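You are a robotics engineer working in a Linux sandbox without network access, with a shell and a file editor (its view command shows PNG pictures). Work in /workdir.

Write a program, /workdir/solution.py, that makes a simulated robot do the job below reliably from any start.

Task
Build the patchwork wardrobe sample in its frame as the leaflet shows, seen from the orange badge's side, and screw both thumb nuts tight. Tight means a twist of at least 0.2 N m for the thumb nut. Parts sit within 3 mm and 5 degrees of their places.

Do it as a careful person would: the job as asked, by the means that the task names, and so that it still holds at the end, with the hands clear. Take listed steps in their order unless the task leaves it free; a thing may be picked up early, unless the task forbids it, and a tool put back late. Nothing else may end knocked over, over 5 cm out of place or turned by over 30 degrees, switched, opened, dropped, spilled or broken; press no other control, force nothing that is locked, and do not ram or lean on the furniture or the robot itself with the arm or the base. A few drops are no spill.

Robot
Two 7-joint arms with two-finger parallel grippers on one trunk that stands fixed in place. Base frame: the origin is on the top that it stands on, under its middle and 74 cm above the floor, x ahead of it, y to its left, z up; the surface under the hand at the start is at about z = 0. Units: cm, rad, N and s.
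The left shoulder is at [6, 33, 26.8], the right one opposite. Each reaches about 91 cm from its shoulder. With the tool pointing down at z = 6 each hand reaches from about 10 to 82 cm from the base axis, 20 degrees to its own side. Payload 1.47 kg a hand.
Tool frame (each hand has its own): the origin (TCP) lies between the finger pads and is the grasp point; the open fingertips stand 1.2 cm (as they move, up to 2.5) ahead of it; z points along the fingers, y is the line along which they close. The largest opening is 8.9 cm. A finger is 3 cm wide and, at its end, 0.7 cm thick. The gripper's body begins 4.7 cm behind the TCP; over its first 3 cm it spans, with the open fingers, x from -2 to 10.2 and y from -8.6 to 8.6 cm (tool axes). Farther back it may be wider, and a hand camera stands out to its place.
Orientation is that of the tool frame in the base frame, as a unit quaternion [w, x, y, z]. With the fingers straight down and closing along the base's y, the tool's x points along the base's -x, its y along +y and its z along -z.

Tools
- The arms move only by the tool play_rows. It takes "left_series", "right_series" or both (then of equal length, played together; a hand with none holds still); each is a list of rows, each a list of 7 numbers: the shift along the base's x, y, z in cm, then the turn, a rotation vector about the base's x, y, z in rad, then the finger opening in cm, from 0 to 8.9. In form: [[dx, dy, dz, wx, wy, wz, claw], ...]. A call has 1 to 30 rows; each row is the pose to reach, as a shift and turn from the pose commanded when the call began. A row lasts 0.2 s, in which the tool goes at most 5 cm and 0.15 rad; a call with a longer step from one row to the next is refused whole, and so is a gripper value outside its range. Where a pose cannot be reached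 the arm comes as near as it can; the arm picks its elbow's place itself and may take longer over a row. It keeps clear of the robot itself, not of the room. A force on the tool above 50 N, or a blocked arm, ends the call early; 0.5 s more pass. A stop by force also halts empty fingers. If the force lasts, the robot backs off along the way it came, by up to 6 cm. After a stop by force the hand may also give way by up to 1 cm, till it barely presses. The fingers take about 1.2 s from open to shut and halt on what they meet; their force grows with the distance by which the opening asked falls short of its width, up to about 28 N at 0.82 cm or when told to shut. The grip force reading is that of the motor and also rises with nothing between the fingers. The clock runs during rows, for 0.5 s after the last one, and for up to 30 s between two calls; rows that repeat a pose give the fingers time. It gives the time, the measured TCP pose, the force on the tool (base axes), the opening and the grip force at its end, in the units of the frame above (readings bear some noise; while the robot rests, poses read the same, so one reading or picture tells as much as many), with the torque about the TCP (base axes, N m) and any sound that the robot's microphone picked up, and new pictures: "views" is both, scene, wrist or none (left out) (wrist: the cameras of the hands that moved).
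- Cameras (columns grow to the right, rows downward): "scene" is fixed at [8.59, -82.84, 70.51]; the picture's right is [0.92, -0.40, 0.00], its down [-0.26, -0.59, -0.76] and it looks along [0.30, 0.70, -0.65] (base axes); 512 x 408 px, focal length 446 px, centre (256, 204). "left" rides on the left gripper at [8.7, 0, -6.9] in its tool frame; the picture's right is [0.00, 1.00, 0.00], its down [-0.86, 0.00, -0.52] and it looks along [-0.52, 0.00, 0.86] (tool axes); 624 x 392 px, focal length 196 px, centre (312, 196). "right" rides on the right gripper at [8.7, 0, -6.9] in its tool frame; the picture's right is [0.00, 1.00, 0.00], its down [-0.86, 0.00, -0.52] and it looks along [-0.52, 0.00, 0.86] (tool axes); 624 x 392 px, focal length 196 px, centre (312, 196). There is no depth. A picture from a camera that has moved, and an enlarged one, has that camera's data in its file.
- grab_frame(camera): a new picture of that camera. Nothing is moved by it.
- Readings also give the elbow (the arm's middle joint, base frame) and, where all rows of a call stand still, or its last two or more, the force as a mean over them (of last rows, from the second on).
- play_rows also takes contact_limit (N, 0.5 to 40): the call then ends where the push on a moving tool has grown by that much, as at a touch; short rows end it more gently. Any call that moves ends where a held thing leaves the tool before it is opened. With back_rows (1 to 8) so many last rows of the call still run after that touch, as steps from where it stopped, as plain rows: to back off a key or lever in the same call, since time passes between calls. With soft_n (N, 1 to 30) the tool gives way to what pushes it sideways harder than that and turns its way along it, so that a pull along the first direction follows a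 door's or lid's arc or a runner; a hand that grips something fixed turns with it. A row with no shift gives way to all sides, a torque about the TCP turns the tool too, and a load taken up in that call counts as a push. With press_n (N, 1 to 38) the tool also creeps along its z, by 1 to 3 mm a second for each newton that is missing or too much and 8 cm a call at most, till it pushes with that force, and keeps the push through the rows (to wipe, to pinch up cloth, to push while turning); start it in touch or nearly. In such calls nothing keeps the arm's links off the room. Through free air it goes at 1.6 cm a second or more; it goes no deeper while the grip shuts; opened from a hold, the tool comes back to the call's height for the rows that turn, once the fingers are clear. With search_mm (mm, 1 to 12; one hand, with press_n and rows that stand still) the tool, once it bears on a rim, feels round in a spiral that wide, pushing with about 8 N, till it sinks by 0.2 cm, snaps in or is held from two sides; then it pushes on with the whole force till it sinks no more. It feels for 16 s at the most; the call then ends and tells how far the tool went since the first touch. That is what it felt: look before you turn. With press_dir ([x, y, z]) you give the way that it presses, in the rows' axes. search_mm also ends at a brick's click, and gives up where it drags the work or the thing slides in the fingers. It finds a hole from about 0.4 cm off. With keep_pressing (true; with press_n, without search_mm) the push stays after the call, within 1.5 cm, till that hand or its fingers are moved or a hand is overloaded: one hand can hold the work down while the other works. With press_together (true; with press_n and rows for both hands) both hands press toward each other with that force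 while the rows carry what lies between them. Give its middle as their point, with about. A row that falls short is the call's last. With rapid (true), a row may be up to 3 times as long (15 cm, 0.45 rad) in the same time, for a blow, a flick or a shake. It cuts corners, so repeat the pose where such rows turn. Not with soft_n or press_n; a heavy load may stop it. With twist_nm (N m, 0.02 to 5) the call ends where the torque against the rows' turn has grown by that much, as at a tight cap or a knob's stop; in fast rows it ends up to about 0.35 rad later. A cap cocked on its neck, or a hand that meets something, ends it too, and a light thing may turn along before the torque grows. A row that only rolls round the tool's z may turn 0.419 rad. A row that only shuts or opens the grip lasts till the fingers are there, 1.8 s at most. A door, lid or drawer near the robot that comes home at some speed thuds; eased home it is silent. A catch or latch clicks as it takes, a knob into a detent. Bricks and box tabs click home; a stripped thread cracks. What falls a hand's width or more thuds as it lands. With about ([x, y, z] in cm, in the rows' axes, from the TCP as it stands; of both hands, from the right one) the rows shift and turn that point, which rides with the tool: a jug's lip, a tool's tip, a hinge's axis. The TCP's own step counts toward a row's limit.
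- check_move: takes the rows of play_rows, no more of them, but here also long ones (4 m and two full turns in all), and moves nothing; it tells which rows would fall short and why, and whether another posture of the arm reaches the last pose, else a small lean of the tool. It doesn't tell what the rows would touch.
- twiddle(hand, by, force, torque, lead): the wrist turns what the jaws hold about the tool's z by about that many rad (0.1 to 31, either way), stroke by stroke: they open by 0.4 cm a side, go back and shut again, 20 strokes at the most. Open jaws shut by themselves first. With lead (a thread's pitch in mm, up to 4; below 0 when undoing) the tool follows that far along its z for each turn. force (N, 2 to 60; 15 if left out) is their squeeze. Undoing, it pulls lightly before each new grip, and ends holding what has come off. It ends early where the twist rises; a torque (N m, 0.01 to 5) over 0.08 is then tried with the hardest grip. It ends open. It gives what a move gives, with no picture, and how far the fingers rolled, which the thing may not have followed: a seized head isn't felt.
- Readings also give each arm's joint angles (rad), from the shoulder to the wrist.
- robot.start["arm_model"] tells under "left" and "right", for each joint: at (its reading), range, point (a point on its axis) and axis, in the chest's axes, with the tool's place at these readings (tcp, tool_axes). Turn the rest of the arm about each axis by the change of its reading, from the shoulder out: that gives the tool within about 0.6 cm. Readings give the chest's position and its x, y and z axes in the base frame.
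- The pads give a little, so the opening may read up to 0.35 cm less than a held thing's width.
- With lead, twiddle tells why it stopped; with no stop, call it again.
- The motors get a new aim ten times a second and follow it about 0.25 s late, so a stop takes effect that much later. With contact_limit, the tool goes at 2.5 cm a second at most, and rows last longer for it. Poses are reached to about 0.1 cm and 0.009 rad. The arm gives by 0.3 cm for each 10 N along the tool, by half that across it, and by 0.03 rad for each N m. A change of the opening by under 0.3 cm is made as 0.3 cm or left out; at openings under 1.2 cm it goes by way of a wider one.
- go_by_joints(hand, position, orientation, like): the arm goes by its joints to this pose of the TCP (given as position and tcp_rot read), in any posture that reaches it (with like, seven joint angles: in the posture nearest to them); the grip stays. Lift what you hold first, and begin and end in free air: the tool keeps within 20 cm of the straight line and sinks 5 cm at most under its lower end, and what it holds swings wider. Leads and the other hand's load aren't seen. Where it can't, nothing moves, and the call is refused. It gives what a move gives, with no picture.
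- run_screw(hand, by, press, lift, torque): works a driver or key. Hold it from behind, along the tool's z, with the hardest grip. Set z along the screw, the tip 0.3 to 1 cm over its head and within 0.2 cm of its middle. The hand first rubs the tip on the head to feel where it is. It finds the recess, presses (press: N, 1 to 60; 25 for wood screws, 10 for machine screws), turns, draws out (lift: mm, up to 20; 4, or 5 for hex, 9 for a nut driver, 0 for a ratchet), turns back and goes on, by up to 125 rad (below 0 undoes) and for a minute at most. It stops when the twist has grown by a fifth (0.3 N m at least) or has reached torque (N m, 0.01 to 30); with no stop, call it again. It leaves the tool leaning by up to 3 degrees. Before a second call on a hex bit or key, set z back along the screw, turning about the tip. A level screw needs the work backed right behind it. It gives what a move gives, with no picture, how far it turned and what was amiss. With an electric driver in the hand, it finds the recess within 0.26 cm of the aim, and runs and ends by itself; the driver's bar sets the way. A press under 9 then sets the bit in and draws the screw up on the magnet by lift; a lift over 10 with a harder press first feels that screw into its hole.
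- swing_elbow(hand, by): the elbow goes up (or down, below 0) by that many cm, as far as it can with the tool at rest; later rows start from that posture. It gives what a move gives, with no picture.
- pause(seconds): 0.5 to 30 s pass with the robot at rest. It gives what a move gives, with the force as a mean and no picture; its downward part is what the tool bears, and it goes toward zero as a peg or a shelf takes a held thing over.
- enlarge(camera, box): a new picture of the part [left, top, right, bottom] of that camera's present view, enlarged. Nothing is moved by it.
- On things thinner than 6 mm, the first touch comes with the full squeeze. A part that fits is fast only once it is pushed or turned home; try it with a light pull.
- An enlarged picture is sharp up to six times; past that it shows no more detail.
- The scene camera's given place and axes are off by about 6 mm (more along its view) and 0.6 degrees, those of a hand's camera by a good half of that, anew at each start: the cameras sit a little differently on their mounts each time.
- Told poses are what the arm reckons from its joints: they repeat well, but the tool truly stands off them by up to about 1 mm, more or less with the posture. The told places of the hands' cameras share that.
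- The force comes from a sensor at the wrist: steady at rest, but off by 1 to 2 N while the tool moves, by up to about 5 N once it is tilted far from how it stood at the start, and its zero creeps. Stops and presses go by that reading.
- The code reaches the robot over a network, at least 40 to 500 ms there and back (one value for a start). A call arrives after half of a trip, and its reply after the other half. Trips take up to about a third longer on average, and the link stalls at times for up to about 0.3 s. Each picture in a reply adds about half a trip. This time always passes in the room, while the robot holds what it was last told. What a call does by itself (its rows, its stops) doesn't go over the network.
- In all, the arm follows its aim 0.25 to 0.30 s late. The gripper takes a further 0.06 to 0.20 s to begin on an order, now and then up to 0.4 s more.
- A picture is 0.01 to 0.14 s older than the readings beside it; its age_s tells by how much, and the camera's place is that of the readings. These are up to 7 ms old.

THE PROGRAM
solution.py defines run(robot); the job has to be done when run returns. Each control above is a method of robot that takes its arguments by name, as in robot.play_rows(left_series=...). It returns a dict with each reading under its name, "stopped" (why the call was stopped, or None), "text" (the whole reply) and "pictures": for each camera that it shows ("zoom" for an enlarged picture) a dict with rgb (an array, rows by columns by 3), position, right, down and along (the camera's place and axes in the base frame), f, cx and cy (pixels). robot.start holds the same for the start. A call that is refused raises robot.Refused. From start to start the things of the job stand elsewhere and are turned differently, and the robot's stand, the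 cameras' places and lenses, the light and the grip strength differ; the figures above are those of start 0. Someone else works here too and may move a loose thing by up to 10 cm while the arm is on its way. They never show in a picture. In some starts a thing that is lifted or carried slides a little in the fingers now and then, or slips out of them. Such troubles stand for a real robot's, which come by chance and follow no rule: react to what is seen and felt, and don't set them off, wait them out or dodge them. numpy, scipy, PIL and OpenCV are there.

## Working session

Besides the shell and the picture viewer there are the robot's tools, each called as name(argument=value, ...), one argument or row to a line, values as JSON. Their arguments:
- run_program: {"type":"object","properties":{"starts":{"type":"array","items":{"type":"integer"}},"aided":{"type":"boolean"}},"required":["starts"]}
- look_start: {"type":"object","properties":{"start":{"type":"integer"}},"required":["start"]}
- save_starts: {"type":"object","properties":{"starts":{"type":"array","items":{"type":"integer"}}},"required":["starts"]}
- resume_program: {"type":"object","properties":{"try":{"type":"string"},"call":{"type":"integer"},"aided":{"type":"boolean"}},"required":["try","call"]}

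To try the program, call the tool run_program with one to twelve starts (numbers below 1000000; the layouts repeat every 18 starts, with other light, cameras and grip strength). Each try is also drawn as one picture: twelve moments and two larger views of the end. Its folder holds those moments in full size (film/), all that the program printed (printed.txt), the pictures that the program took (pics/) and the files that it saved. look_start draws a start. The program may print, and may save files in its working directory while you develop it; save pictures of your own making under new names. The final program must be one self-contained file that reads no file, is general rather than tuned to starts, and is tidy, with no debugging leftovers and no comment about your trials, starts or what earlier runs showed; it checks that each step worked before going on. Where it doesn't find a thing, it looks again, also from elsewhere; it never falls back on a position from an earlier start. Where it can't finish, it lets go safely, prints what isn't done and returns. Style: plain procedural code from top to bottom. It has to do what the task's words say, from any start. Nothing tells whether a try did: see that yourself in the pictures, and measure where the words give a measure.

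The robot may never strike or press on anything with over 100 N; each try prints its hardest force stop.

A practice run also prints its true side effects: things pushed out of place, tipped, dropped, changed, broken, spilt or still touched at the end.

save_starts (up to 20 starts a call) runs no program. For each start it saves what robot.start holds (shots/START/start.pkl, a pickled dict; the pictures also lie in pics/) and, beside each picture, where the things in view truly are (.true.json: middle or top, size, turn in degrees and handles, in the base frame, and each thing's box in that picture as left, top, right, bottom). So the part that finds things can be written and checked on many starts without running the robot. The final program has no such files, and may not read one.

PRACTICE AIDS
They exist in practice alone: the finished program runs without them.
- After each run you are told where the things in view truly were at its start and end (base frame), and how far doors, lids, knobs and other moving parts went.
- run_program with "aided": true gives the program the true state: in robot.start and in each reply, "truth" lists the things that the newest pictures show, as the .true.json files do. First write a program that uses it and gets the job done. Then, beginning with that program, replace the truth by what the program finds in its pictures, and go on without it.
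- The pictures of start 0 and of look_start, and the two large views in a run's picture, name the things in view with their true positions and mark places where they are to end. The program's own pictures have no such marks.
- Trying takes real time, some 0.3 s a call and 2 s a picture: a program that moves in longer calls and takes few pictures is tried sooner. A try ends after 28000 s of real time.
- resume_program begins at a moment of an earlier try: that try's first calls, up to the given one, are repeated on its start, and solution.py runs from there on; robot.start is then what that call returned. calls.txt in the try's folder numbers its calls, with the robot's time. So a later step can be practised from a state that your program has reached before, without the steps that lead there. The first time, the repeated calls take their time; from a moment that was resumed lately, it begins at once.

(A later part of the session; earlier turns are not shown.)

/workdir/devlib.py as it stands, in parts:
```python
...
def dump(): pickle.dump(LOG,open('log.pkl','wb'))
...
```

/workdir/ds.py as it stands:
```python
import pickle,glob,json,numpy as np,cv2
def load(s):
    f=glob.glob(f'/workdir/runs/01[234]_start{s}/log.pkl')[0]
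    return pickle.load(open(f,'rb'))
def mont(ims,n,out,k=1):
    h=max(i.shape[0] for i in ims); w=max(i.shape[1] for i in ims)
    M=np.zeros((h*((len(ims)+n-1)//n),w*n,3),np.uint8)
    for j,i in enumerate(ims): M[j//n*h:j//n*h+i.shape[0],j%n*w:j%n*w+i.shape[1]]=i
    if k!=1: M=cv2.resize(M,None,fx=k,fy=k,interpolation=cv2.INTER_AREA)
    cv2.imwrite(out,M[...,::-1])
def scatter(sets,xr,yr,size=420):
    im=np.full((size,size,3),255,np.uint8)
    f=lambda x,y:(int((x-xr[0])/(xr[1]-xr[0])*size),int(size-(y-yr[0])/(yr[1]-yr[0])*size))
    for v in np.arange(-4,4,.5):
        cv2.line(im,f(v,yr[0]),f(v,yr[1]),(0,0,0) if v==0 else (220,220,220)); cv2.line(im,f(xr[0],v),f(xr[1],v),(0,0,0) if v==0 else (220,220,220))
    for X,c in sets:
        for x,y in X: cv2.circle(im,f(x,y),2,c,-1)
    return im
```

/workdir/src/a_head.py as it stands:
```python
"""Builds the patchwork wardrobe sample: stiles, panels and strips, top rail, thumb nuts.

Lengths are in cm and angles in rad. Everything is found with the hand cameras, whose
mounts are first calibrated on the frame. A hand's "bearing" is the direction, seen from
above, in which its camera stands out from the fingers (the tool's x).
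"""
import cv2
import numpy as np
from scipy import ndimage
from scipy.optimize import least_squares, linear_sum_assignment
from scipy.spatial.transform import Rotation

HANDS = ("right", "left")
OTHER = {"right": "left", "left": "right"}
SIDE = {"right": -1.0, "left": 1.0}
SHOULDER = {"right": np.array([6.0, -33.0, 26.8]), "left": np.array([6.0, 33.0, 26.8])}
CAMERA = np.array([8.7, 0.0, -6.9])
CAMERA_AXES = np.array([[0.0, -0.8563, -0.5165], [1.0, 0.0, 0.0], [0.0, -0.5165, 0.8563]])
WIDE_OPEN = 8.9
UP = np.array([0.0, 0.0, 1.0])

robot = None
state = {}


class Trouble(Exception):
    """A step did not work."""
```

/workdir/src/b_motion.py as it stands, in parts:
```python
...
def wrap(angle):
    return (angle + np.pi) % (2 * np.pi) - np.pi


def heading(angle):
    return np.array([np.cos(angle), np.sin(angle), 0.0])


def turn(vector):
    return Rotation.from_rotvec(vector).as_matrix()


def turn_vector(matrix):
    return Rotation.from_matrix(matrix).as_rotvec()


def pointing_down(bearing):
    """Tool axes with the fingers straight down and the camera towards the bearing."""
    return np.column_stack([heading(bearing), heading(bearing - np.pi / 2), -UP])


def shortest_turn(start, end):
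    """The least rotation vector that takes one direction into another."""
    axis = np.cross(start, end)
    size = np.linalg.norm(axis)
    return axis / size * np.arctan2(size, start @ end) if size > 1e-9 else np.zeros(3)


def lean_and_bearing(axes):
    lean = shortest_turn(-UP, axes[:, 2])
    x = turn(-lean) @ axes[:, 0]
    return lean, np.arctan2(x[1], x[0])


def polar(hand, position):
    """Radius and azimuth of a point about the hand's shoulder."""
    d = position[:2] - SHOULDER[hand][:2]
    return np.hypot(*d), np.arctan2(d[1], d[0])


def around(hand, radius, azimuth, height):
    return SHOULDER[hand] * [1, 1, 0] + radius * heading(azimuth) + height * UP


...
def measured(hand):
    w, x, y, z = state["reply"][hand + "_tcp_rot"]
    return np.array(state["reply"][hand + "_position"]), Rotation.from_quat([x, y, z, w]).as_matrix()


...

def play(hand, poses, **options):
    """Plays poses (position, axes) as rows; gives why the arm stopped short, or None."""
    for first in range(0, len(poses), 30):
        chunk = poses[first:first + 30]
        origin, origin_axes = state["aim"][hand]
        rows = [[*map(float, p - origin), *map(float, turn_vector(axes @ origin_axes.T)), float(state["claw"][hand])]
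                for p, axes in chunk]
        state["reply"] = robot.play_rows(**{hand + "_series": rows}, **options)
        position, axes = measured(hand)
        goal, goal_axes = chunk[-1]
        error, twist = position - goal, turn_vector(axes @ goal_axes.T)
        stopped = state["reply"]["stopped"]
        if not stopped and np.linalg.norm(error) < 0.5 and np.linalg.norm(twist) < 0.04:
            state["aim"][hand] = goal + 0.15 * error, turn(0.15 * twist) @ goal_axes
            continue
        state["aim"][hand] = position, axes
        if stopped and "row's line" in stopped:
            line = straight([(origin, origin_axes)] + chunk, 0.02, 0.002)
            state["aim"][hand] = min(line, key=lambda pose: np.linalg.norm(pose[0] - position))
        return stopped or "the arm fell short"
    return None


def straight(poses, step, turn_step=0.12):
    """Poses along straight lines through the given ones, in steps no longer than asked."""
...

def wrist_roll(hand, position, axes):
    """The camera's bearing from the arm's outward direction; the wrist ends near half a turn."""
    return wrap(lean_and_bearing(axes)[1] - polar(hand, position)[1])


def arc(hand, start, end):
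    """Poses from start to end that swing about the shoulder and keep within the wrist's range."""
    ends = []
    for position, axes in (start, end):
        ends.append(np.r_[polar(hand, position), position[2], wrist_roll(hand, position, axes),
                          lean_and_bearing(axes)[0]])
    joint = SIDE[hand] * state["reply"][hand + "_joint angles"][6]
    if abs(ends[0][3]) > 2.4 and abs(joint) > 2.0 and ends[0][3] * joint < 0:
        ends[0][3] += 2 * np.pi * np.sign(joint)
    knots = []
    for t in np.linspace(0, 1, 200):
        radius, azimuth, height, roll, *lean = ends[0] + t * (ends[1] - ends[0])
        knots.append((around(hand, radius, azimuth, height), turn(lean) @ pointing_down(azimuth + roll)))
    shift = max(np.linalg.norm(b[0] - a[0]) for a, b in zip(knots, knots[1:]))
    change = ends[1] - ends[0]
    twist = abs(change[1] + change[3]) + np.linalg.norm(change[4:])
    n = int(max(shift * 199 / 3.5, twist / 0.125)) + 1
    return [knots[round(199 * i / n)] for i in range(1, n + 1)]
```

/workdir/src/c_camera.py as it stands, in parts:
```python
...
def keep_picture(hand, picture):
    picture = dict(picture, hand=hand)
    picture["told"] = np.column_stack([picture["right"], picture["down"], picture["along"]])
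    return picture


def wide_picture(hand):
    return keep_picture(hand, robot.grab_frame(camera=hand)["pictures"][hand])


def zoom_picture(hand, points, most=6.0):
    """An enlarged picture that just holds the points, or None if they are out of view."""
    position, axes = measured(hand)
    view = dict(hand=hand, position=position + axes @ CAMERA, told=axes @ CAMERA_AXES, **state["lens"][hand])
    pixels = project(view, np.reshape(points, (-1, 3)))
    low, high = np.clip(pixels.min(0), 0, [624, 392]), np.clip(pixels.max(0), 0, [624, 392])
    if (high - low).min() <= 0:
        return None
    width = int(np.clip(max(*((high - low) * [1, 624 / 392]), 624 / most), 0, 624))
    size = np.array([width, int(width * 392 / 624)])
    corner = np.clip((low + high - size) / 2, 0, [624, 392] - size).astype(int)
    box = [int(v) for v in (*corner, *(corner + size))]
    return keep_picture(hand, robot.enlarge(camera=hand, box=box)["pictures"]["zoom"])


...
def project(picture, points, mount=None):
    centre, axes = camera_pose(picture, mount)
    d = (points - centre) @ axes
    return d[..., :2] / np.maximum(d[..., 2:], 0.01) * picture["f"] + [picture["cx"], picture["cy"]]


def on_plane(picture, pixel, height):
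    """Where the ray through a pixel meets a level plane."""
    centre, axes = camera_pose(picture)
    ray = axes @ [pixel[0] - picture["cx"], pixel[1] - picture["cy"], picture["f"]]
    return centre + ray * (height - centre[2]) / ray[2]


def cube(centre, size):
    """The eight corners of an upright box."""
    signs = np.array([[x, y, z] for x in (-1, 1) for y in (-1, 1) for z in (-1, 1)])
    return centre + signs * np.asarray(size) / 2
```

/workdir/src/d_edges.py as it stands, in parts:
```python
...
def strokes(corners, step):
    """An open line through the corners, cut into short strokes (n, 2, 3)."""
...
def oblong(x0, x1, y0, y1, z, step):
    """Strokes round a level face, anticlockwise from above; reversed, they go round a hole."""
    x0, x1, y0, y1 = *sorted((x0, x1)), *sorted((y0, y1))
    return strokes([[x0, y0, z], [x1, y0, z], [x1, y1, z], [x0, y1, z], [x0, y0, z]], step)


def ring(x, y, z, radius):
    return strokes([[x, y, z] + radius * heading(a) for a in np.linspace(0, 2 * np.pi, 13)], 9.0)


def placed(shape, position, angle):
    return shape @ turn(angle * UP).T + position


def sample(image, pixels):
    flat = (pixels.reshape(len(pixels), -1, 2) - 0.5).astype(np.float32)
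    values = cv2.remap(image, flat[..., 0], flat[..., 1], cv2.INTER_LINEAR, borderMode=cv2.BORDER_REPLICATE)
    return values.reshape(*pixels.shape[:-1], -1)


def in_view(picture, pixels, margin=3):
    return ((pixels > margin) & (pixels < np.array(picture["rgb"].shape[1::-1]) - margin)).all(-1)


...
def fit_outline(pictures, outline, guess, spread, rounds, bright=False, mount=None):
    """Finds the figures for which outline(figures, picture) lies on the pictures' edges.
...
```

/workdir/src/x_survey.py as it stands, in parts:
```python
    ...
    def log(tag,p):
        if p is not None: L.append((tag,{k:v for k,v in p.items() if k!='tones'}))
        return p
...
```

View /tmp/a.png

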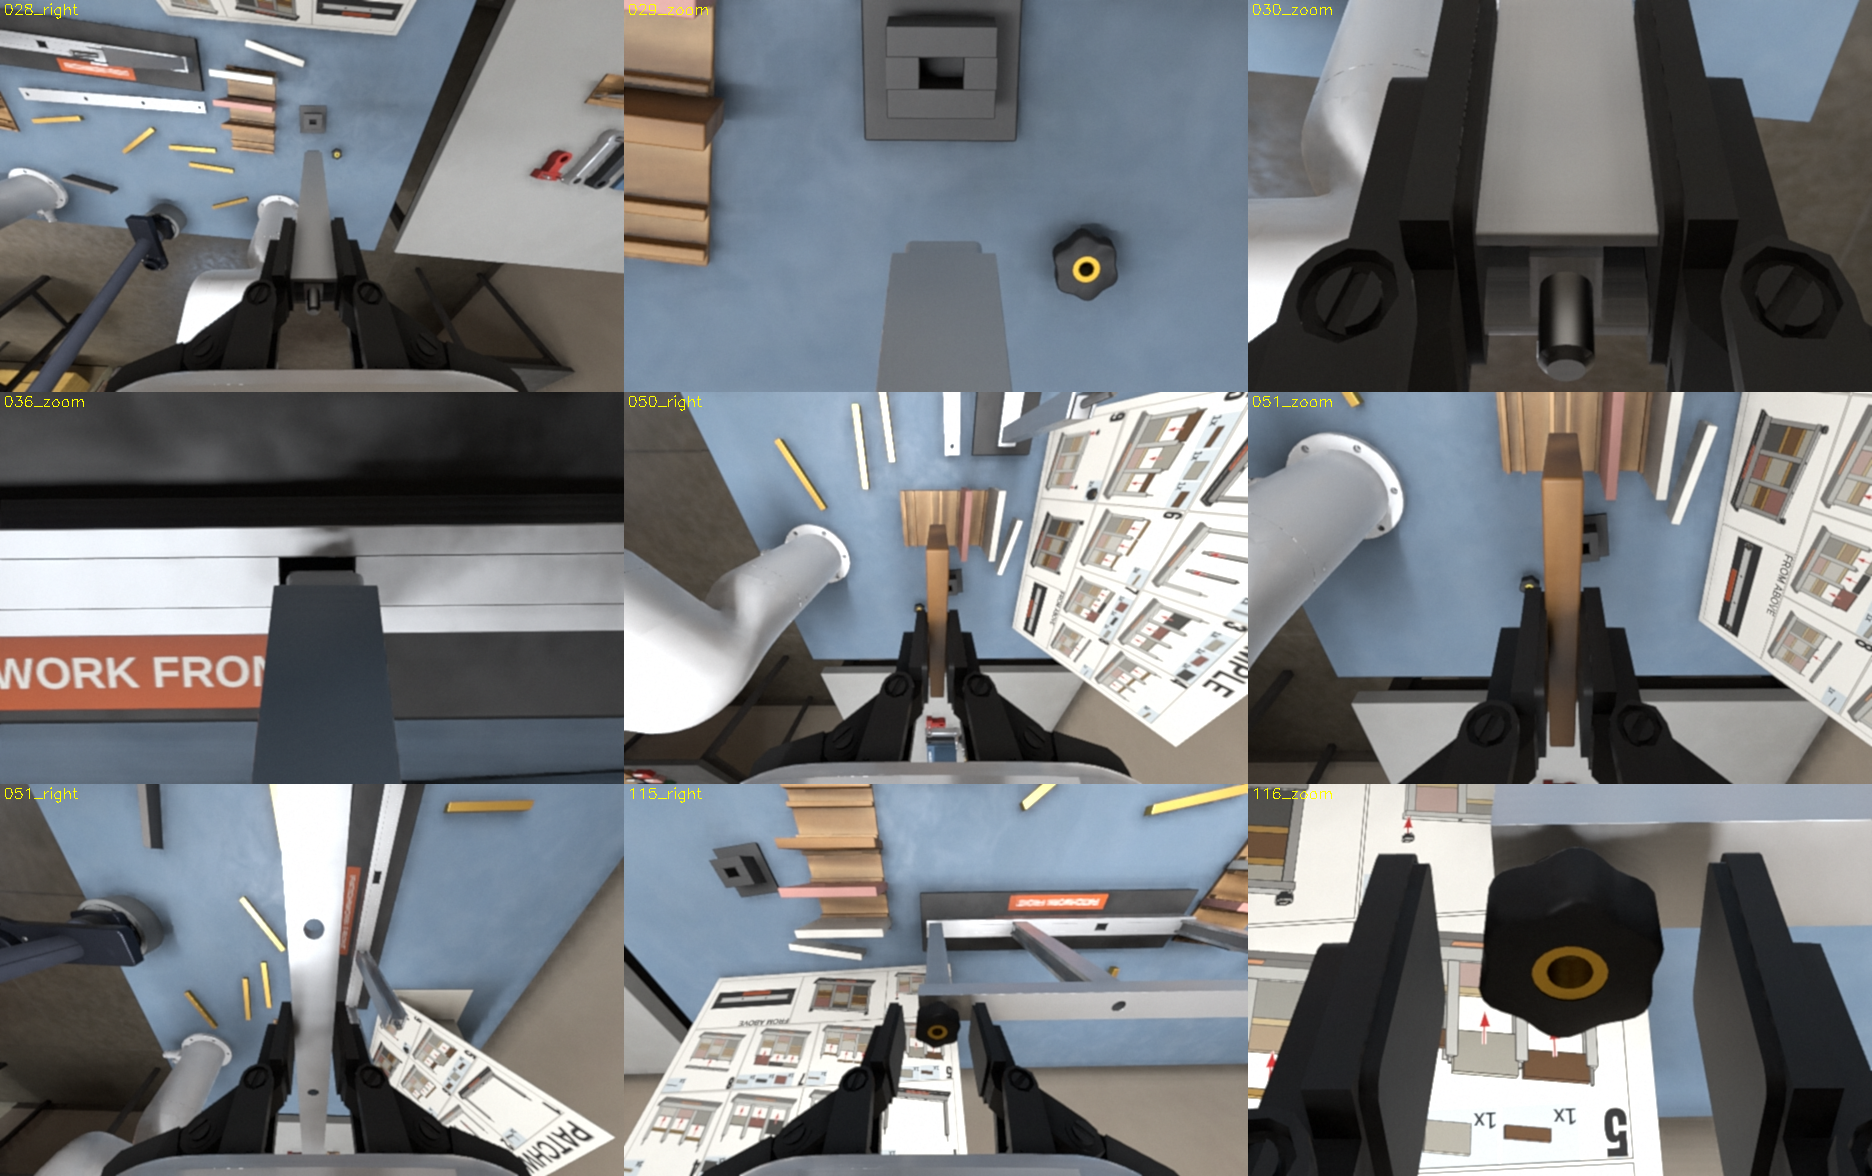

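```bash
cd /workdir && cat > src/x_check.py <<'E'
def fly(hand, position, axes):
    poses = arc(hand, state["aim"][hand], (position, axes))
    why = play(hand, poses + poses[-1:] * 2)
    if why: print("FLY", hand, np.round(position,1), why, measured(hand)[0])
def check(hand, poses):
    origin, origin_axes = state["aim"][hand]
    rows = [[*map(float, p - origin), *map(float, turn_vector(axes @ origin_axes.T)), 2.6] for p, axes in poses]
    r = robot.check_move(**{hand + "_series": rows})
    print({k:v for k,v in r.items() if k in('text','stopped') or not k.startswith(('left','right','chest'))}, list(r)[:30] if not state.get('k') else '')
    state['k']=1
def run(the_robot):
    global robot
    robot = the_robot
    state.update(reply=robot.start, aim={}, claw={}, mount={}, lens={})
    for h in HANDS:
        state["aim"][h]=measured(h); state["claw"][h]=WIDE_OPEN
    for h in HANDS:
        fly(h, around(h, 36, SIDE[h]*1.6, 38), pointing_down(SIDE[h]*1.6))
    h="right"
    def to(P,R):
        P=np.array(P,float)
        hov=P-R[:,2]*8
        r,az=polar(h,hov)
        top=(around(h,max(r,26),az,30),pointing_down(lean_and_bearing(R)[1]))
        a=arc(h,state["aim"][h],top); b=arc(h,top,(hov,R))
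        check(h,a[::-3][::-1]+b[::-2][::-1]+[(P,R)])
    to([40,-20,3],pointing_down(0))
    to([18,-33,3],pointing_down(1.57))
    to([9.9,17.1,4],pointing_down(1.3))
    to([13.3,25.7,4],pointing_down(0.07))
    to([20,-30,2.7],pointing_down(0)@turn([0,-.5,0]))
    to([20,-30,2.7],pointing_down(0)@turn([0,.5,0]))
E
cat src/a_head.py src/b_motion.py src/x_check.py > solution.py; cat > build.sh <<'E'
#!/bin/bash
# build.sh [extra file]  : concatenates the sources
cd /workdir; cat src/[a-w]_*.py $1 > solution.py; python3 -m pyflakes solution.py 2>/dev/null; python3 -c "import ast;ast.parse(open('solution.py').read())"
E
chmod +x build.sh
```

```text
(no output)
```

run_program(
  starts=[0],
)

```text
start 0: the program ran to its end; ended at 20 s after 10 calls; force stops 0; side effects: none; picture: runs/015_start0/film.png
truly, at the start (base frame, cm): grooved stile middle [47.1, 47.2, 10.6], turned -84.0 degrees; grooved stile middle [33.2, -39.6, 10.6], turned -83.0 degrees; tall panel middle [43.2, 31.4, 4.0], turned -97.0 degrees; trim strip middle [26.2, 18.0, 0.6], turned -80.0 degrees; medium panel middle [30.3, -26.0, 2.8], turned -90.0 degrees; trim strip middle [23.0, -11.3, 0.6], turned -88.0 degrees; low panel middle [44.3, -31.1, 1.4], turned -100.0 degrees; medium panel middle [38.4, 32.0, 2.8], turned -97.0 degrees; trim strip middle [18.5, -15.2, 0.6], turned -93.0 degrees; tall panel middle [39.9, -26.0, 4.0], turned -90.0 degrees; trim strip middle [54.4, 18.9, 0.6], turned 4.0 degrees; low panel middle [9.9, 17.1, 1.4], turned 75.0 degrees; medium panel middle [33.7, 32.6, 2.8], turned -97.0 degrees; trim strip middle [23.4, 1.3, 0.6], turned 127.0 degrees; low panel middle [23.2, 52.0, 1.4], turned -175.0 degrees; tall panel middle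 [35.1, -26.0, 4.0], turned -90.0 degrees
truly, at the end (base frame, cm): grooved stile middle [47.1, 47.2, 10.6], turned -84.0 degrees; grooved stile middle [33.2, -39.6, 10.6], turned -83.0 degrees; tall panel middle [43.2, 31.4, 4.0], turned -97.0 degrees; trim strip middle [26.2, 18.0, 0.6], turned -80.0 degrees; medium panel middle [30.3, -26.0, 2.8], turned -90.0 degrees; trim strip middle [23.0, -11.3, 0.6], turned -88.0 degrees; low panel middle [44.3, -31.1, 1.4], turned -100.0 degrees; medium panel middle [38.4, 32.0, 2.8], turned -97.0 degrees; trim strip middle [18.5, -15.2, 0.6], turned -93.0 degrees; tall panel middle [39.9, -26.0, 4.0], turned -90.0 degrees; trim strip middle [54.4, 18.9, 0.6], turned 4.0 degrees; medium panel middle [33.7, 32.6, 2.8], turned -97.0 degrees; trim strip middle [23.4, 1.3, 0.6], turned 127.0 degrees; low panel middle [23.2, 52.0, 1.4], turned -175.0 degrees; tall panel middle [35.1, -26.0, 4.0], turned -90.0 degrees; top rail middle [31.9, 3.1, 0.7], turned -87.0 degrees
{'stopped': None, 'text': 'every row is in reach', 'every row is in reach': '', 'pictures': {}} ['stopped', 'text', 'every row is in reach', 'pictures']
{'stopped': None, 'text': 'right hand would fall short: row 11, 12, 13, 14 (row 11: joint 2, 7 at its end (1 is at the shoulder); short by 4.3 cm and 0.0 rad; no clear posture reaches the last pose from here)', 'pictures': {}} 
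{'stopped': None, 'text': 'right hand would fall short: row 15, 16, 17, 18, 19 (row 15: the arm would meet the other arm; short by 8.0 cm and 0.14 rad; no clear posture reaches the last pose from here; it does with the tool turned by [0.07, 0.244, 0.0] rad about the base axes)', 'pictures': {}} 
{'stopped': None, 'text': 'right hand would fall short: row 18, 19, 20, 21, 22 (row 18: the arm would meet the other arm; short by 6.8 cm and 0.07 rad; no clear posture reaches the last pose from here)', 'pictures': {}} 
{'stopped': None, 'text': 'every row is in reach', 'every row is in reach': '', 'pictures': {}} 
{'stopped': None, 'text': "right hand would fall short: row 10, 11, 12 (row 10: the arm would meet the robot's body; short by 3.9 cm and 0.087 rad; no clear posture reaches the last pose from here; it does with the tool turned by [-0.454, 0.0, -0.244] rad about the base axes)", 'pictures': {}}
```

```bash
cd /workdir
cat > src/a_head.py <<'E'
"""Builds the patchwork wardrobe sample: stiles, panels and strips, top rail, thumb nuts.

Lengths are in cm and angles in rad. Everything is found with the hand cameras, whose
mounts are first calibrated on the frame. A pose is a pair (position, axes). A hand's
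"bearing" is the direction, seen from above, in which its camera stands out (the tool's x).
A part's own origin is the middle of its top face; the fingers close along its y.
The frame's x points away from the badge and its y to the left.
"""
import cv2
import numpy as np
from scipy import fft, ndimage
from scipy.optimize import least_squares
from scipy.spatial.transform import Rotation

HANDS = ("right", "left")
OTHER = {"right": "left", "left": "right"}
SIDE = {"right": -1.0, "left": 1.0}
SHOULDER = {"right": np.array([6.0, -33.0, 26.8]), "left": np.array([6.0, 33.0, 26.8])}
CAMERA = np.array([8.7, 0.0, -6.9])
CAMERA_AXES = np.array([[0.0, -0.8563, -0.5165], [1.0, 0.0, 0.0], [0.0, -0.5165, 0.8563]])
WIDE_OPEN = 8.9
UP = np.array([0.0, 0.0, 1.0])

# The leaflet's steps: (kind, colour, bay or side), with the left bay as 1 and the right one as -1.
STRIPS = [("strip", "brass", 0), ("strip", "brass", 1), ("strip", "brass", -1)]
STEPS = [("stile", "metal", 1), ("stile", "metal", -1),
         ("medium", "red", 0), ("tall", "dark", 1), ("medium", "white", -1), *STRIPS,
         ("tall", "white", 0), ("medium", "brown", 1), ("low", "brown", -1), *STRIPS,
         ("low", "dark", 0), ("low", "white", 1), ("tall", "red", -1),
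         ("rail", "metal", 0), ("nut", "black", 1), ("nut", "black", -1)]
SIZE = {"strip": (11.0, 1.0, 1.2), "low": (11.0, 1.0, 2.8), "medium": (11.0, 1.0, 4.4), "tall": (11.0, 1.0, 6.8),
        "stile": (1.9, 2.0, 18.6), "rail": (38.0, 2.2, 1.3), "nut": (2.6, 2.6, 1.65)}
PANELS = ("low", "medium", "tall")
BAY_PITCH = 11.92
SILL = 4.0          # height of the bottom rail, on which the panels stand
STILE_TOP = 20.4
POST_TOP = 20.5
STUD_TOP = 23.2
RACK_FLOOR = 0.6
STAND_FLOOR = 0.8
EASEL_TOP = 27.5

robot = None
state = {}


class Trouble(Exception):
    """A step did not work."""


E
python3 - <<'E'
s=open('src/b_motion.py').read()
i=s.index('def wrist_roll')
s=s[:i]+'''def wrist_roll(hand, position, axes):
    """The camera's bearing from the arm's outward direction; the wrist ends near half a turn."""
    return wrap(lean_and_bearing(axes)[1] - polar(hand, position)[1])


def wrist_centre(hand, position, axes):
    """Where the wrist joint is, and the direction from it to the line of the fingers."""
    outward = heading(polar(hand, position - 24.7 * axes[:, 2])[1])
    across = outward - axes[:, 2] * (outward @ axes[:, 2])
    return position - 24.7 * axes[:, 2] - 7.6 * across / np.linalg.norm(across)


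def in_reach(hand, position, axes):
    arm = wrist_centre(hand, position, axes) - SHOULDER[hand]
    return np.linalg.norm(arm) < 64.0 and np.hypot(*arm[:2]) > 14.5 and abs(wrist_roll(hand, position, axes)) < 2.8


def highest(radius):
    """How high the TCP gets at this radius, pointing down."""
    return 2.1 + np.sqrt(max(63.5 ** 2 - (radius - 7.6) ** 2, 0))


def farthest(height):
    return 7.6 + np.sqrt(63.5 ** 2 - (height - 2.1) ** 2)


def swing(hand, corners):
    """Poses through the given ones that swing about the shoulder and keep within the wrist's range."""
    figures = [np.r_[polar(hand, p), p[2], wrist_roll(hand, p, axes), lean_and_bearing(axes)[0]]
               for p, axes in corners]
    poses = []
    for start, end in zip(figures, figures[1:]):
        change = end - start
        shift = np.linalg.norm(change[:3] * [1, max(start[0], end[0]), 1])
        twist = abs(change[1] + change[3]) + np.linalg.norm(change[4:])
        if shift > 0.05 or twist > 0.005:
            for t in [*np.linspace(0, 1, int(max(shift / 3.8, twist / 0.13)) + 2)[1:], 1.0]:
                radius, azimuth, height, roll, *lean = start + t * change
                poses.append((around(hand, radius, azimuth, height), turn(lean) @ pointing_down(azimuth + roll)))
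    return poses + corners[-1:]


def way_up(hand, pose, height):
    """The corners of the way from a pose up to a travelling height."""
    radius, azimuth = polar(hand, pose[0])
    if pose[0][2] >= height and radius <= farthest(height):
        return [pose]
    radius = max(radius, 25.0)
    upright = pointing_down(lean_and_bearing(pose[1])[1])
    return [pose, (around(hand, radius, azimuth, max(min(height, highest(radius)), pose[0][2])), upright),
            (around(hand, min(radius, farthest(height)), azimuth, height), upright)]


def route(hand, start, end, height):
    return swing(hand, way_up(hand, start, height) + way_up(hand, end, height)[::-1])


def can_follow(hand, poses):
    """Whether the arm can follow the poses from where it is without meeting the robot itself."""
    spaced = [poses[i] for i in np.unique(np.linspace(0, len(poses) - 1, 30).round().astype(int))]
    try:
        return "every row is in reach" in robot.check_move(**{hand + "_series": as_rows(hand, spaced)})["text"]
    except robot.Refused:
        return False


def travel(hand, pose, height=33.0):
    stopped = play(hand, route(hand, state["aim"][hand], pose, height))
    if stopped:
        raise Trouble(f"the {hand} hand did not get to {np.round(pose[0])}: {stopped}")


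def park(hand):
    """Takes the hand out to its side, clear of the work and of the other arm."""
    pose = around(hand, 42.0, 1.6 * SIDE[hand], 38.0), pointing_down(1.6 * SIDE[hand])
    if np.linalg.norm(state["aim"][hand][0] - pose[0]) > 2.0:
        travel(hand, pose)


'''
s=s.replace('''def play(hand, poses, **options):''','''def as_rows(hand, poses):
    origin, origin_axes = state["aim"][hand]
    return [[float(v) for v in (*(p - origin), *turn_vector(axes @ origin_axes.T), state["claw"][hand])]
            for p, axes in poses]


def play(hand, poses, **options):''')
s=s.replace('''        origin, origin_axes = state["aim"][hand]
        rows = [[*map(float, p - origin), *map(float, turn_vector(axes @ origin_axes.T)), float(state["claw"][hand])]
                for p, axes in chunk]
        state["reply"] = robot.play_rows(**{hand + "_series": rows}, **options)
''','''        start = state["aim"][hand]
        state["reply"] = robot.play_rows(**{hand + "_series": as_rows(hand, chunk)}, **options)
''').replace("straight([(origin, origin_axes)] + chunk, 0.02, 0.002)","straight([start] + chunk, 0.02, 0.002)")
s=s.replace('''    """Where the wrist joint is, and the direction from it to the line of the fingers."""\n''','')
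open('src/b_motion.py','w').write(s)
E
cat > src/e_shapes.py <<'E'
def frame_base():
    """The badge, the bottom rail and its two sockets."""
    sockets = [oblong(-0.52, 0.52, y - 0.79, y + 0.79, SILL, 0.6)[:, ::-1] for y in (-BAY_PITCH / 2, BAY_PITCH / 2)]
    rail = [strokes([[1.2 * s, -16 * s, SILL], [1.2 * s, 16 * s, SILL]], 1.5) for s in (-1, 1)]
    return np.concatenate([oblong(-4, -2, -7, 7, 1.7, 1.0), *rail, *sockets])


def upright_top(web, flanges):
    """The top of a stile or post, whose web and flanges span these ranges of y."""
    lips = [oblong(0.75 * s, 0.93 * s, *flanges, 0, 0.4) for s in (-1, 1)]
    return np.concatenate([oblong(-0.56, 0.56, *web, 0, 0.4), *lips])


def post_top(side):
    return upright_top((-0.4 * side, 0.8 * side), (-side, 0.8 * side)) + [0, 1.5 * BAY_PITCH * side, POST_TOP]


def part_top(kind):
    """What a camera at its x end sees of a part from above."""
    length, width, height = SIZE[kind]
    if kind == "stile":
        return upright_top((-0.4, 0.4), (-1, 1))
    if kind == "nut":
        return np.concatenate([ring(0, 0, 0, 0.52), ring(0, 0, 0, 0.32)[:, ::-1]])
    x, y = length / 2, width / 2
    sides = [strokes([[-x, s * y, 0], [x, s * y, 0]], 1.0) for s in (-1, 1)]
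    ends = [strokes([[s * x, -y, 0], [s * x, y, 0]], 0.25) for s in (-1, 1)]
    if kind == "rail":
        return np.concatenate(sides + ends + [ring(s * BAY_PITCH / 2, 0, 0, 0.435) for s in (-1, 1)])
    return np.concatenate(sides + ends + [strokes([[x, -y, -height], [x, y, -height]], 0.25)])


def part_in_hand(kind):
    """What the hand's camera sees of a part that it holds."""
    length, width, height = SIZE[kind]
    if kind == "stile":
        flange = [[0.74, -1, -6], [0.74, -1, -16.4], [0.74, 1, -16.4], [0.74, 1, -6]]
        return np.concatenate([strokes(flange[:2], 1.5), strokes(flange[1:3], 0.25), strokes(flange[2:], 1.5),
                               strokes([[0.45, -0.6, -18.5], [0.45, 0.6, -18.5]], 0.2),
                               strokes([[0.93, -0.9, 0], [0.93, 0.9, 0]], 0.25), ring(0, 0, 1.0, 0.21)])
    if kind in PANELS:
        corners = [strokes([[length / 2, y, 0], [length / 2, y, -height]], 1.0) for y in (-width / 2, width / 2)]
        return np.concatenate([part_top(kind), *corners])
    return part_top(kind)


E
cat > src/f_survey.py <<'E'
# ---------------------------------------------------------------- finding things

CELL = 0.25
# Top faces against the table's colour, as logarithms: red - green, green - blue, green; and how far these vary.
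COLOURS = {"white": ([0.12, 0.11, 0.53], [0.08, 0.08, 0.2]), "dark": ([0.12, 0.12, -0.12], [0.08, 0.08, 0.2]),
           "red": ([0.39, 0.16, 0.17], [0.08, 0.08, 0.25]), "brown": ([0.36, 0.42, -0.05], [0.08, 0.1, 0.25]),
           "brass": ([0.28, 0.62, 0.3], [0.15, 0.2, 0.35]), "metal": ([0.1, 0.1, 0.3], [0.12, 0.12, 0.5]),
           "black": ([0.1, 0.1, -0.7], [0.15, 0.15, 0.4])}


def look_round(shift):
    """Enlarged pictures of the whole table, from six places over each hand's half."""
    pictures = []
    for hand in HANDS:
        park(OTHER[hand])
        for radius, azimuth in ((30, 1.1), (30, 0), (30, -1.0), (52, -0.38), (52, 0.18), (52, 0.75)):
            azimuth = SIDE[hand] * (azimuth + shift)
            travel(hand, (around(hand, radius, azimuth, 38.0), pointing_down(azimuth)))
            for box in ([0, 0, 352, 221], [272, 0, 624, 221]):
                pictures.append(keep_picture(hand, robot.enlarge(camera=hand, box=box)["pictures"]["zoom"]))
    return pictures


def find_badge(pictures):
    """The middle of the orange badge, or None."""
    found = []
    for picture in pictures:
        red, green, blue = np.moveaxis(picture["rgb"].astype(float), 2, 0)
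        orange = ((red > 1.5 * green) & (red > 1.8 * blue) & (red > 110)).astype(np.uint8)
        orange = cv2.morphologyEx(orange, cv2.MORPH_CLOSE, np.ones((7, 7), np.uint8))
        for contour in cv2.findContours(orange, cv2.RETR_EXTERNAL, cv2.CHAIN_APPROX_NONE)[0]:
            if len(contour) > 40:
                points = np.float32([on_plane(picture, pixel + 0.5, 1.7)[:2] for pixel in contour[::2, 0]])
                middle, sides, _ = cv2.minAreaRect(points)
                found.append((abs(max(sides) - 14) + 3 * abs(min(sides) - 2), *middle, direction_of(points)))
    return min(found)[1:] if found and min(found)[0] < 3.0 else None


def direction_of(points):
    """The direction square to a row of points that leads away from the robot."""
    x, y = np.linalg.svd(points - points.mean(0), full_matrices=False)[2][1]
    return np.arctan(y / x)


def viewpoint(hand, target, bearing, height):
    """A pose in reach from which the camera, about that high and towards the bearing, looks at the target."""
    axes = pointing_down(bearing)
    sight = axes @ [-np.sin(0.36), 0, np.cos(0.36)]
    position = target + sight * (height - target[2]) / sight[2] - axes @ CAMERA
    radius, azimuth = polar(hand, position)
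    position = around(hand, np.clip(radius, 27, farthest(position[2]) - 6), azimuth, position[2])
    for _ in range(3):
        ray = target - position - axes @ CAMERA
        axes = turn(shortest_turn(sight, ray / np.linalg.norm(ray))) @ pointing_down(bearing)
    return position, axes


def calibrate(hand, badge, pictures):
    """Finds how the hand's camera sits on its mount, and the frame's place as this arm reckons it."""
    def outline(figures, picture):
        return placed(picture.get("shape", base), [*figures[6:8], 0], figures[8])

    def mount(figures, picture):
        return figures[:6]

    base, yaw = frame_base(), badge[2]
    middle = np.r_[badge[:2], 0] + 3 * heading(yaw)
    park(OTHER[hand])
    bases, posts = [], []
    for roll in (-2.1, -0.7, 0.7, 2.1):
        travel(hand, viewpoint(hand, middle + 2 * UP, polar(hand, middle)[1] + roll, 41.0))
        bases += zoom_pictures(hand, placed(cube([-1, 0, 3], [9, 18, 3]), middle, yaw), 4.0)
        for side in (-1, 1):
            box = placed(cube([0, 1.5 * BAY_PITCH * side, POST_TOP], [3, 3, 1]), middle, yaw)
            posts += [dict(picture, shape=post_top(side)) for picture in zoom_pictures(hand, box)]
    spread = np.array([0.4, 0.4, 0.8, 0.008, 0.008, 0.008, 2, 2, 0.1])
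    figures, _ = fit_outline(bases, outline, np.r_[np.zeros(6), middle[:2], yaw], spread,
                             [(2.0, 0.4), (1.0, 0.25), (0.4, 0.15)], True, mount)
    figures, _ = fit_outline(bases + posts + [p for p in pictures if p["hand"] == hand], outline, figures, spread,
                             [(1.0, 0.2), (0.5, 0.12), (0.1, 0.1), (0, 0.1)], True, mount)
    share = fit_outline(bases, outline, figures, spread / 100, [(0, 0.15)], True, mount)[1]
    print("CAL", hand, figures.round(3), round(share, 2))  # DEV
    if share < 0.6:
        raise Trouble("the frame was not seen clearly")
    state["mount"][hand], state["frame"][hand] = figures[:6], (np.r_[figures[6:8], 0], figures[8])


def seen_from_above(picture, points):
    """The picture's colours (as logarithms) at a grid of points, and how well it shows each."""
    pixels = project(picture, points)
    ray = points - picture["position"]
    distance = np.linalg.norm(ray, axis=-1)
    above_fingers = ray @ picture["told"][:, 1] < 0.13 * ray @ picture["told"][:, 2]
    weight = np.clip(-ray[..., 2] / distance, 0, 1) ** 2 * np.minimum(50 / distance, 1.3) ** 2
    colours = np.log(sample(picture["rgb"].astype(np.float32), pixels) + 10)
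    return colours, (weight * (in_view(picture, pixels) & above_fingers)).astype(np.float32)


def edge_field(pictures, grid):
    """How well the pictures agree on edges in the grid's plane, as doubled directions in complex numbers."""
    total, weights = np.zeros(grid.shape[:2], np.complex64), np.full(grid.shape[:2], 0.3)
    for picture in pictures:
        rows, columns = np.nonzero(seen_from_above(picture, grid[::8, ::8])[1] > 0.05)
        if len(rows):
            part = np.s_[8 * rows.min():8 * rows.max() + 8, 8 * columns.min():8 * columns.max() + 8]
            colours, weight = seen_from_above(picture, grid[part])
            doubled = ((cv2.Scharr(colours, -1, 0, 1) + 1j * cv2.Scharr(colours, -1, 1, 0)) ** 2).sum(2)
            total[part] += weight * doubled / (cv2.dilate(np.abs(doubled), np.ones((3, 3))) + 3.0)
            weights[part] += weight
    return total / weights


def face_pattern(length, width):
    """Strokes with weights: where a top face has edges, and where it has none."""
    x, y = length / 2, width / 2
    if length == width < 3:
        pieces = [(ring(0, 0, 0, x - 0.03), 1.0), (ring(0, 0, 0, x + 0.8), -0.3)]
    elif length == width:
        pieces = [(oblong(-x, x, -y, y, 0, CELL), 1.0)]
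    else:
        pieces = [(strokes([[-x, 0, 0], [x, 0, 0]], CELL), -0.35)]
        for s in (-1, 1):
            pieces += [(strokes([[-x, s * y, 0], [x, s * y, 0]], CELL), 0.35),
                       (strokes([[s * x, -0.7 * y, 0], [s * x, 0.7 * y, 0]], 0.2), 0.15)]
            pieces += [(strokes([[t * (x + 0.5), s * y, 0], [t * (x + 2), s * y, 0]], CELL), -0.08) for t in (-1, 1)]
    return np.concatenate([p for p, _ in pieces]), np.concatenate([np.full(len(p), w / len(p)) for p, w in pieces])


def best_matches(field, grid, length, width):
    """The likeliest places (score, position, angle) of a top face in the edge field."""
    shape, weights = face_pattern(length, width)
    spectrum = fft.fft2(field.astype(np.complex64))
    best, best_angle = np.full(field.shape, -9.0), np.zeros(field.shape)
    for angle in np.arange(0, np.pi if length > width else np.pi / 2, 0.5 / length):
        ends = placed(shape, 0, angle)[..., :2]
        corner, rest = np.divmod(ends.mean(1) / CELL, 1)
        along = ends[:, 1] - ends[:, 0]
        wanted = -weights * np.exp(2j * np.arctan2(along[:, 1], along[:, 0]))
        kernel = np.zeros(field.shape, np.complex64)
        for step in ([0, 0], [0, 1], [1, 0], [1, 1]):
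            np.add.at(kernel, tuple((corner + step).astype(int).T), wanted * np.abs(1 - rest - step).prod(1))
        score = fft.ifft2(spectrum * np.conj(fft.fft2(kernel))).real
        best_angle[score > best] = angle
        best = np.maximum(best, score)
    peaks = zip(*np.nonzero(best == ndimage.maximum_filter(best, 9)))
    return [(best[at], grid[at].astype(float), best_angle[at]) for at in sorted(peaks, key=lambda at: -best[at])[:25]]


def face_colour(pictures, points, table):
    values = []
    for picture in pictures:
        colours, weight = seen_from_above(picture, points[None])
        values += list(colours[weight > 0.15] - table[picture["hand"]])
    red, green, blue = np.percentile(values, 25, axis=0) if values else (9, 0, 9)
    return np.array([red - green, green - blue, green])


def bare_table(pictures, grid):
    """The share of the views that show bare table at each point of the grid, and the table's colour in each camera."""
    views = [(picture["hand"], *seen_from_above(picture, grid)) for picture in pictures]
    table = {}
    for hand in HANDS:
        colours = np.concatenate([c[w > 0.1] for h, c, w in views if h == hand])
        blueness = colours[:, 2] - colours[:, 0]
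        table[hand] = np.median(colours[blueness > np.percentile(blueness, 30)], axis=0)
    bare = sum(w * ((c - table[h]) @ [-1, 0, 1] > -0.17) for h, c, w in views)
    return bare / (sum(w for _, _, w in views) + 1e-6), table


def find_easel(bare, grid):
    """Boxes that step up the leaflet's easel, which is the one wide thing behind the frame."""
    behind = (bare < 0.2) & (grid[..., 0] > state["frame"]["right"][0][0] + 6)
    wide = cv2.morphologyEx(behind.astype(np.uint8), cv2.MORPH_OPEN, np.ones((25, 25), np.uint8))
    labels, count = ndimage.label(wide)
    boxes = []
    for label in range(1, count + 1):
        points = grid[labels == label][:, :2]
        yaw = (np.radians(cv2.minAreaRect(points)[2]) + np.pi / 4) % (np.pi / 2) - np.pi / 4
        local = points @ turn(yaw * UP)[:2, :2]
        (front, right), left = local.min(0), local[:, 1].max()
        for rise in np.linspace(0, 1, 7)[:-1]:
            middle = turn(yaw * UP) @ [front + 9 * rise + 10, (left + right) / 2, EASEL_TOP * (rise + 1 / 6)]
            boxes.append((middle, yaw, 10.0, (left - right) / 2))
    return boxes


def apart(one, other):
    """The least distance between the middle lines of two things."""
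    lines = [placed(np.linspace([-0.5, 0, 0], [0.5, 0, 0], 20) * (thing["face"][0] - thing["face"][1]),
                    thing["position"], thing["angle"])[:, :2] for thing in (one, other)]
    return np.linalg.norm(lines[0][:, None] - lines[1], axis=2).min()


def resting_ways(kind):
    """How a part may be met: (length and width of the face that shows, its height, how it rests)."""
    length, width, height = SIZE[kind]
    if kind == "stile":
        return [((6.0, 6.0), STAND_FLOOR, "stand")]
    return [((length, width), height, "table")] + [((length, width), height + RACK_FLOOR, "rack")] * (kind in PANELS)


def find_parts(pictures, wanted):
    """Finds the wanted parts, each given as (kind, colour), and notes what else stands on the table."""
    middle, yaw = state["frame"]["right"]
    grid = np.stack(np.meshgrid(np.arange(-10, 80, CELL), np.arange(-64, 64, CELL) + middle[1], 0, indexing="ij"),
                    -1)[:, :, 0].astype(np.float32)
    coarse = grid[::2, ::2]
    bare, table = bare_table(pictures, coarse)
    state["easel"] = find_easel(bare, coarse)
    state["clutter"] = coarse[ndimage.binary_opening(bare < 0.6, np.ones((8, 8)))][::3]
    choices = []
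    for kind in {kind for kind, _ in wanted}:
        for (length, width), height, rest in resting_ways(kind):
            level = grid + np.float32(height * UP)
            inside = np.linspace([-0.4 * length, 0, 0], [0.4 * length, 0, 0], 9)
            if length == width:
                inside = ring(0, 0, 0, 0.36 * length)[:, 0]
            outside = oblong(-length / 2 - 1, length / 2 + 1, -width / 2 - 1.6, width / 2 + 1.6, 0, 1.0)[:, 0]
            for score, position, angle in best_matches(edge_field(pictures, level), level, length, width):
                if (np.abs((position - middle) @ turn(yaw * UP))[:2] < [4.5, 20]).all():
                    continue
                if rest == "stand" and any(np.linalg.norm(position - p) < 3 for p in state["empty stands"]):
                    continue
                cells = (placed(outside, position, angle) - coarse[0, 0])[:, :2] / (2 * CELL)
                free = ndimage.map_coordinates(bare, cells.T, order=1).mean()
                score -= max(free - 0.45, 0) if rest == "rack" else max(0.55 - free, 0)
                colour = face_colour(pictures, placed(inside, position, angle), table)
                for name in {name for k, name in wanted if k == kind}:
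                    usual, spread = COLOURS["black" if rest == "stand" else name]
                    doubt = 0.1 * max(np.linalg.norm((colour - usual) / spread) - 1, 0)
                    choices.append(dict(kind=kind, colour=name, position=position, angle=angle, rest=rest,
                                        face=(length, width), score=score - doubt))
                    choices[-1]["dev"] = (round(free, 2), colour.round(2), round(doubt, 2))  # DEV
    parts, missing = [], list(wanted)
    for part in sorted(choices, key=lambda part: -part["score"]):
        name = part["kind"], part["colour"]
        if part["score"] > 0.2 and name in missing and all(apart(part, other) > 1.2 for other in parts):
            missing.remove(name)
            parts.append(part)
    state["choices"] = choices  # DEV
    for part in parts:
        if part["rest"] == "stand":
            part["position"] = part["position"] + SIZE["stile"][2] * UP
    state["parts"] = parts
    return missing


E
python3 - <<'E'
s=open('src/c_camera.py').read()
s=s.replace('''def zoom_picture(hand, points, most=6.0):
    """An enlarged picture that just holds the points, or None if they are out of view."""''','''def zoom_pictures(hand, points, most=6.0):
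    """A list with an enlarged picture that just holds the points; empty if they are out of view."""''')
s=s.replace("        return None\n","        return []\n").replace('return keep_picture(hand, robot.enlarge(camera=hand, box=box)["pictures"]["zoom"])','return [keep_picture(hand, robot.enlarge(camera=hand, box=box)["pictures"]["zoom"])]')
s=s.replace('''def wide_picture(hand):
    return keep_picture(hand, robot.grab_frame(camera=hand)["pictures"][hand])


''','')
s=s.replace("return centre + signs","return np.asarray(centre) + signs")
open('src/c_camera.py','w').write(s)
E
cat > tdev.py <<'E'
import sys,time,glob,numpy as np
np.set_printoptions(suppress=True,linewidth=200)
from ds import *
for f in sorted(glob.glob('/workdir/src/[a-w]_*.py')): exec(compile(open(f).read(),f,'exec'))
def draw(p,ends,k=1,col=(0,255,0),im=None):
    if im is None: im=cv2.resize(p['rgb'].copy(),None,fx=k,fy=k,interpolation=cv2.INTER_CUBIC)
    for e in ends:
        m=e.mean(0); e=m+(e-m)*0.6
        uv=np.clip((e*k-0.5)*16,-1e6,1e6).astype(int); cv2.line(im,tuple(uv[0]),tuple(uv[1]),col,1,cv2.LINE_AA,4)
    return im
def truth(s):
    T={}
    for f in glob.glob(f'/workdir/shots/{s%18}/pics/*.true.json'):
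        for t in json.load(open(f))['things']: T[(t['name'],*t['centre'])]=t
    return list(T.values())
E
cat > t11.py <<'E'
from tdev import *
C=pickle.load(open('calib.pkl','rb'))
for s in map(int,sys.argv[1:]):
    L=load(s); t=time.time()
    state.update({'mount':{h:C[s][h][:6] for h in HANDS},'frame':{h:(np.r_[C[s][h][6:8],0],C[s][h][8]) for h in HANDS},'empty stands':[]})
    pics=[p for t_,p in L if t_ in('survey',)]
    miss=find_parts(pics,[x[:2] for x in STEPS])
    P=state['parts']; T=truth(s)
    bad=[(t_['name'],t_['centre']) for t_ in T if not any(np.hypot(*(p['position'][:2]-t_['centre'][:2]))<.8 and abs(p['position'][2]+(p['kind']=='stile')-t_['foot_top_z'][1])<.15 for p in P)]
    rest=[c for c in sorted(state['choices'],key=lambda c:-c['score']) if all(apart(c,p)>1.2 for p in P)][:2]
    f=lambda p:f"{p['kind']}/{p['colour']}/{p['rest']} {p['score']:.2f} {p['position'][:2].round()} {p['dev']}"
    print(s,'miss',miss,'bad',bad,'easel',len(state['easel']),round(time.time()-t),'\n   low:',[f(p) for p in P[-2:]],'\n   next:',[f(p) for p in rest])
    pickle.dump({k:state[k] for k in ('parts','easel','clutter','frame')},open(f'/tmp/world{s}.pkl','wb'))
E
sed -i 's/np.float32(//;' /dev/null; (python3 t11.py 18 19 20 21 22 23 24 25 26 > /tmp/o1 2>&1 & python3 t11.py 27 28 29 30 31 32 33 34 35 > /tmp/o2 2>&1; wait; cat /tmp/o1 /tmp/o2 | sed 's/np.float[0-9]*//g; s/array//g; s/, dtype=float32//g')
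```

```text
Traceback (most recent call last):
  File "/workdir/t11.py", line 7, in <module>
    miss=find_parts(pics,[x[:2] for x in STEPS])
  File "/workdir/src/f_survey.py", line 209, in find_parts
    state["easel"] = find_easel(bare, coarse)
                     ~~~~~~~~~~^^^^^^^^^^^^^^
  File "/workdir/src/f_survey.py", line 178, in find_easel
    yaw = (np.radians(cv2.minAreaRect(points)[2]) + np.pi / 4) % (np.pi / 2) - np.pi / 4
                      ~~~~~~~~~~~~~~~^^^^^^^^
cv2.error: OpenCV(4.12.0) /io/opencv/modules/imgproc/src/convhull.cpp:143: error: (-215:Assertion failed) total >= 0 && (depth == CV_32F || depth == CV_32S) in function 'convexHull'

Traceback (most recent call last):
  File "/workdir/t11.py", line 7, in <module>
    miss=find_parts(pics,[x[:2] for x in STEPS])
  File "/workdir/src/f_survey.py", line 209, in find_parts
    state["easel"] = find_easel(bare, coarse)
                     ~~~~~~~~~~^^^^^^^^^^^^^^
  File "/workdir/src/f_survey.py", line 178, in find_easel
    yaw = (np.radians(cv2.minAreaRect(points)[2]) + np.pi / 4) % (np.pi / 2) - np.pi / 4
                      ~~~~~~~~~~~~~~~^^^^^^^^
cv2.error: OpenCV(4.12.0) /io/opencv/modules/imgproc/src/convhull.cpp:143: error: (-215:Assertion failed) total >= 0 && (depth == CV_32F || depth == CV_32S) in function 'convexHull'
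sed: couldn't edit /dev/null: not a regular file
```

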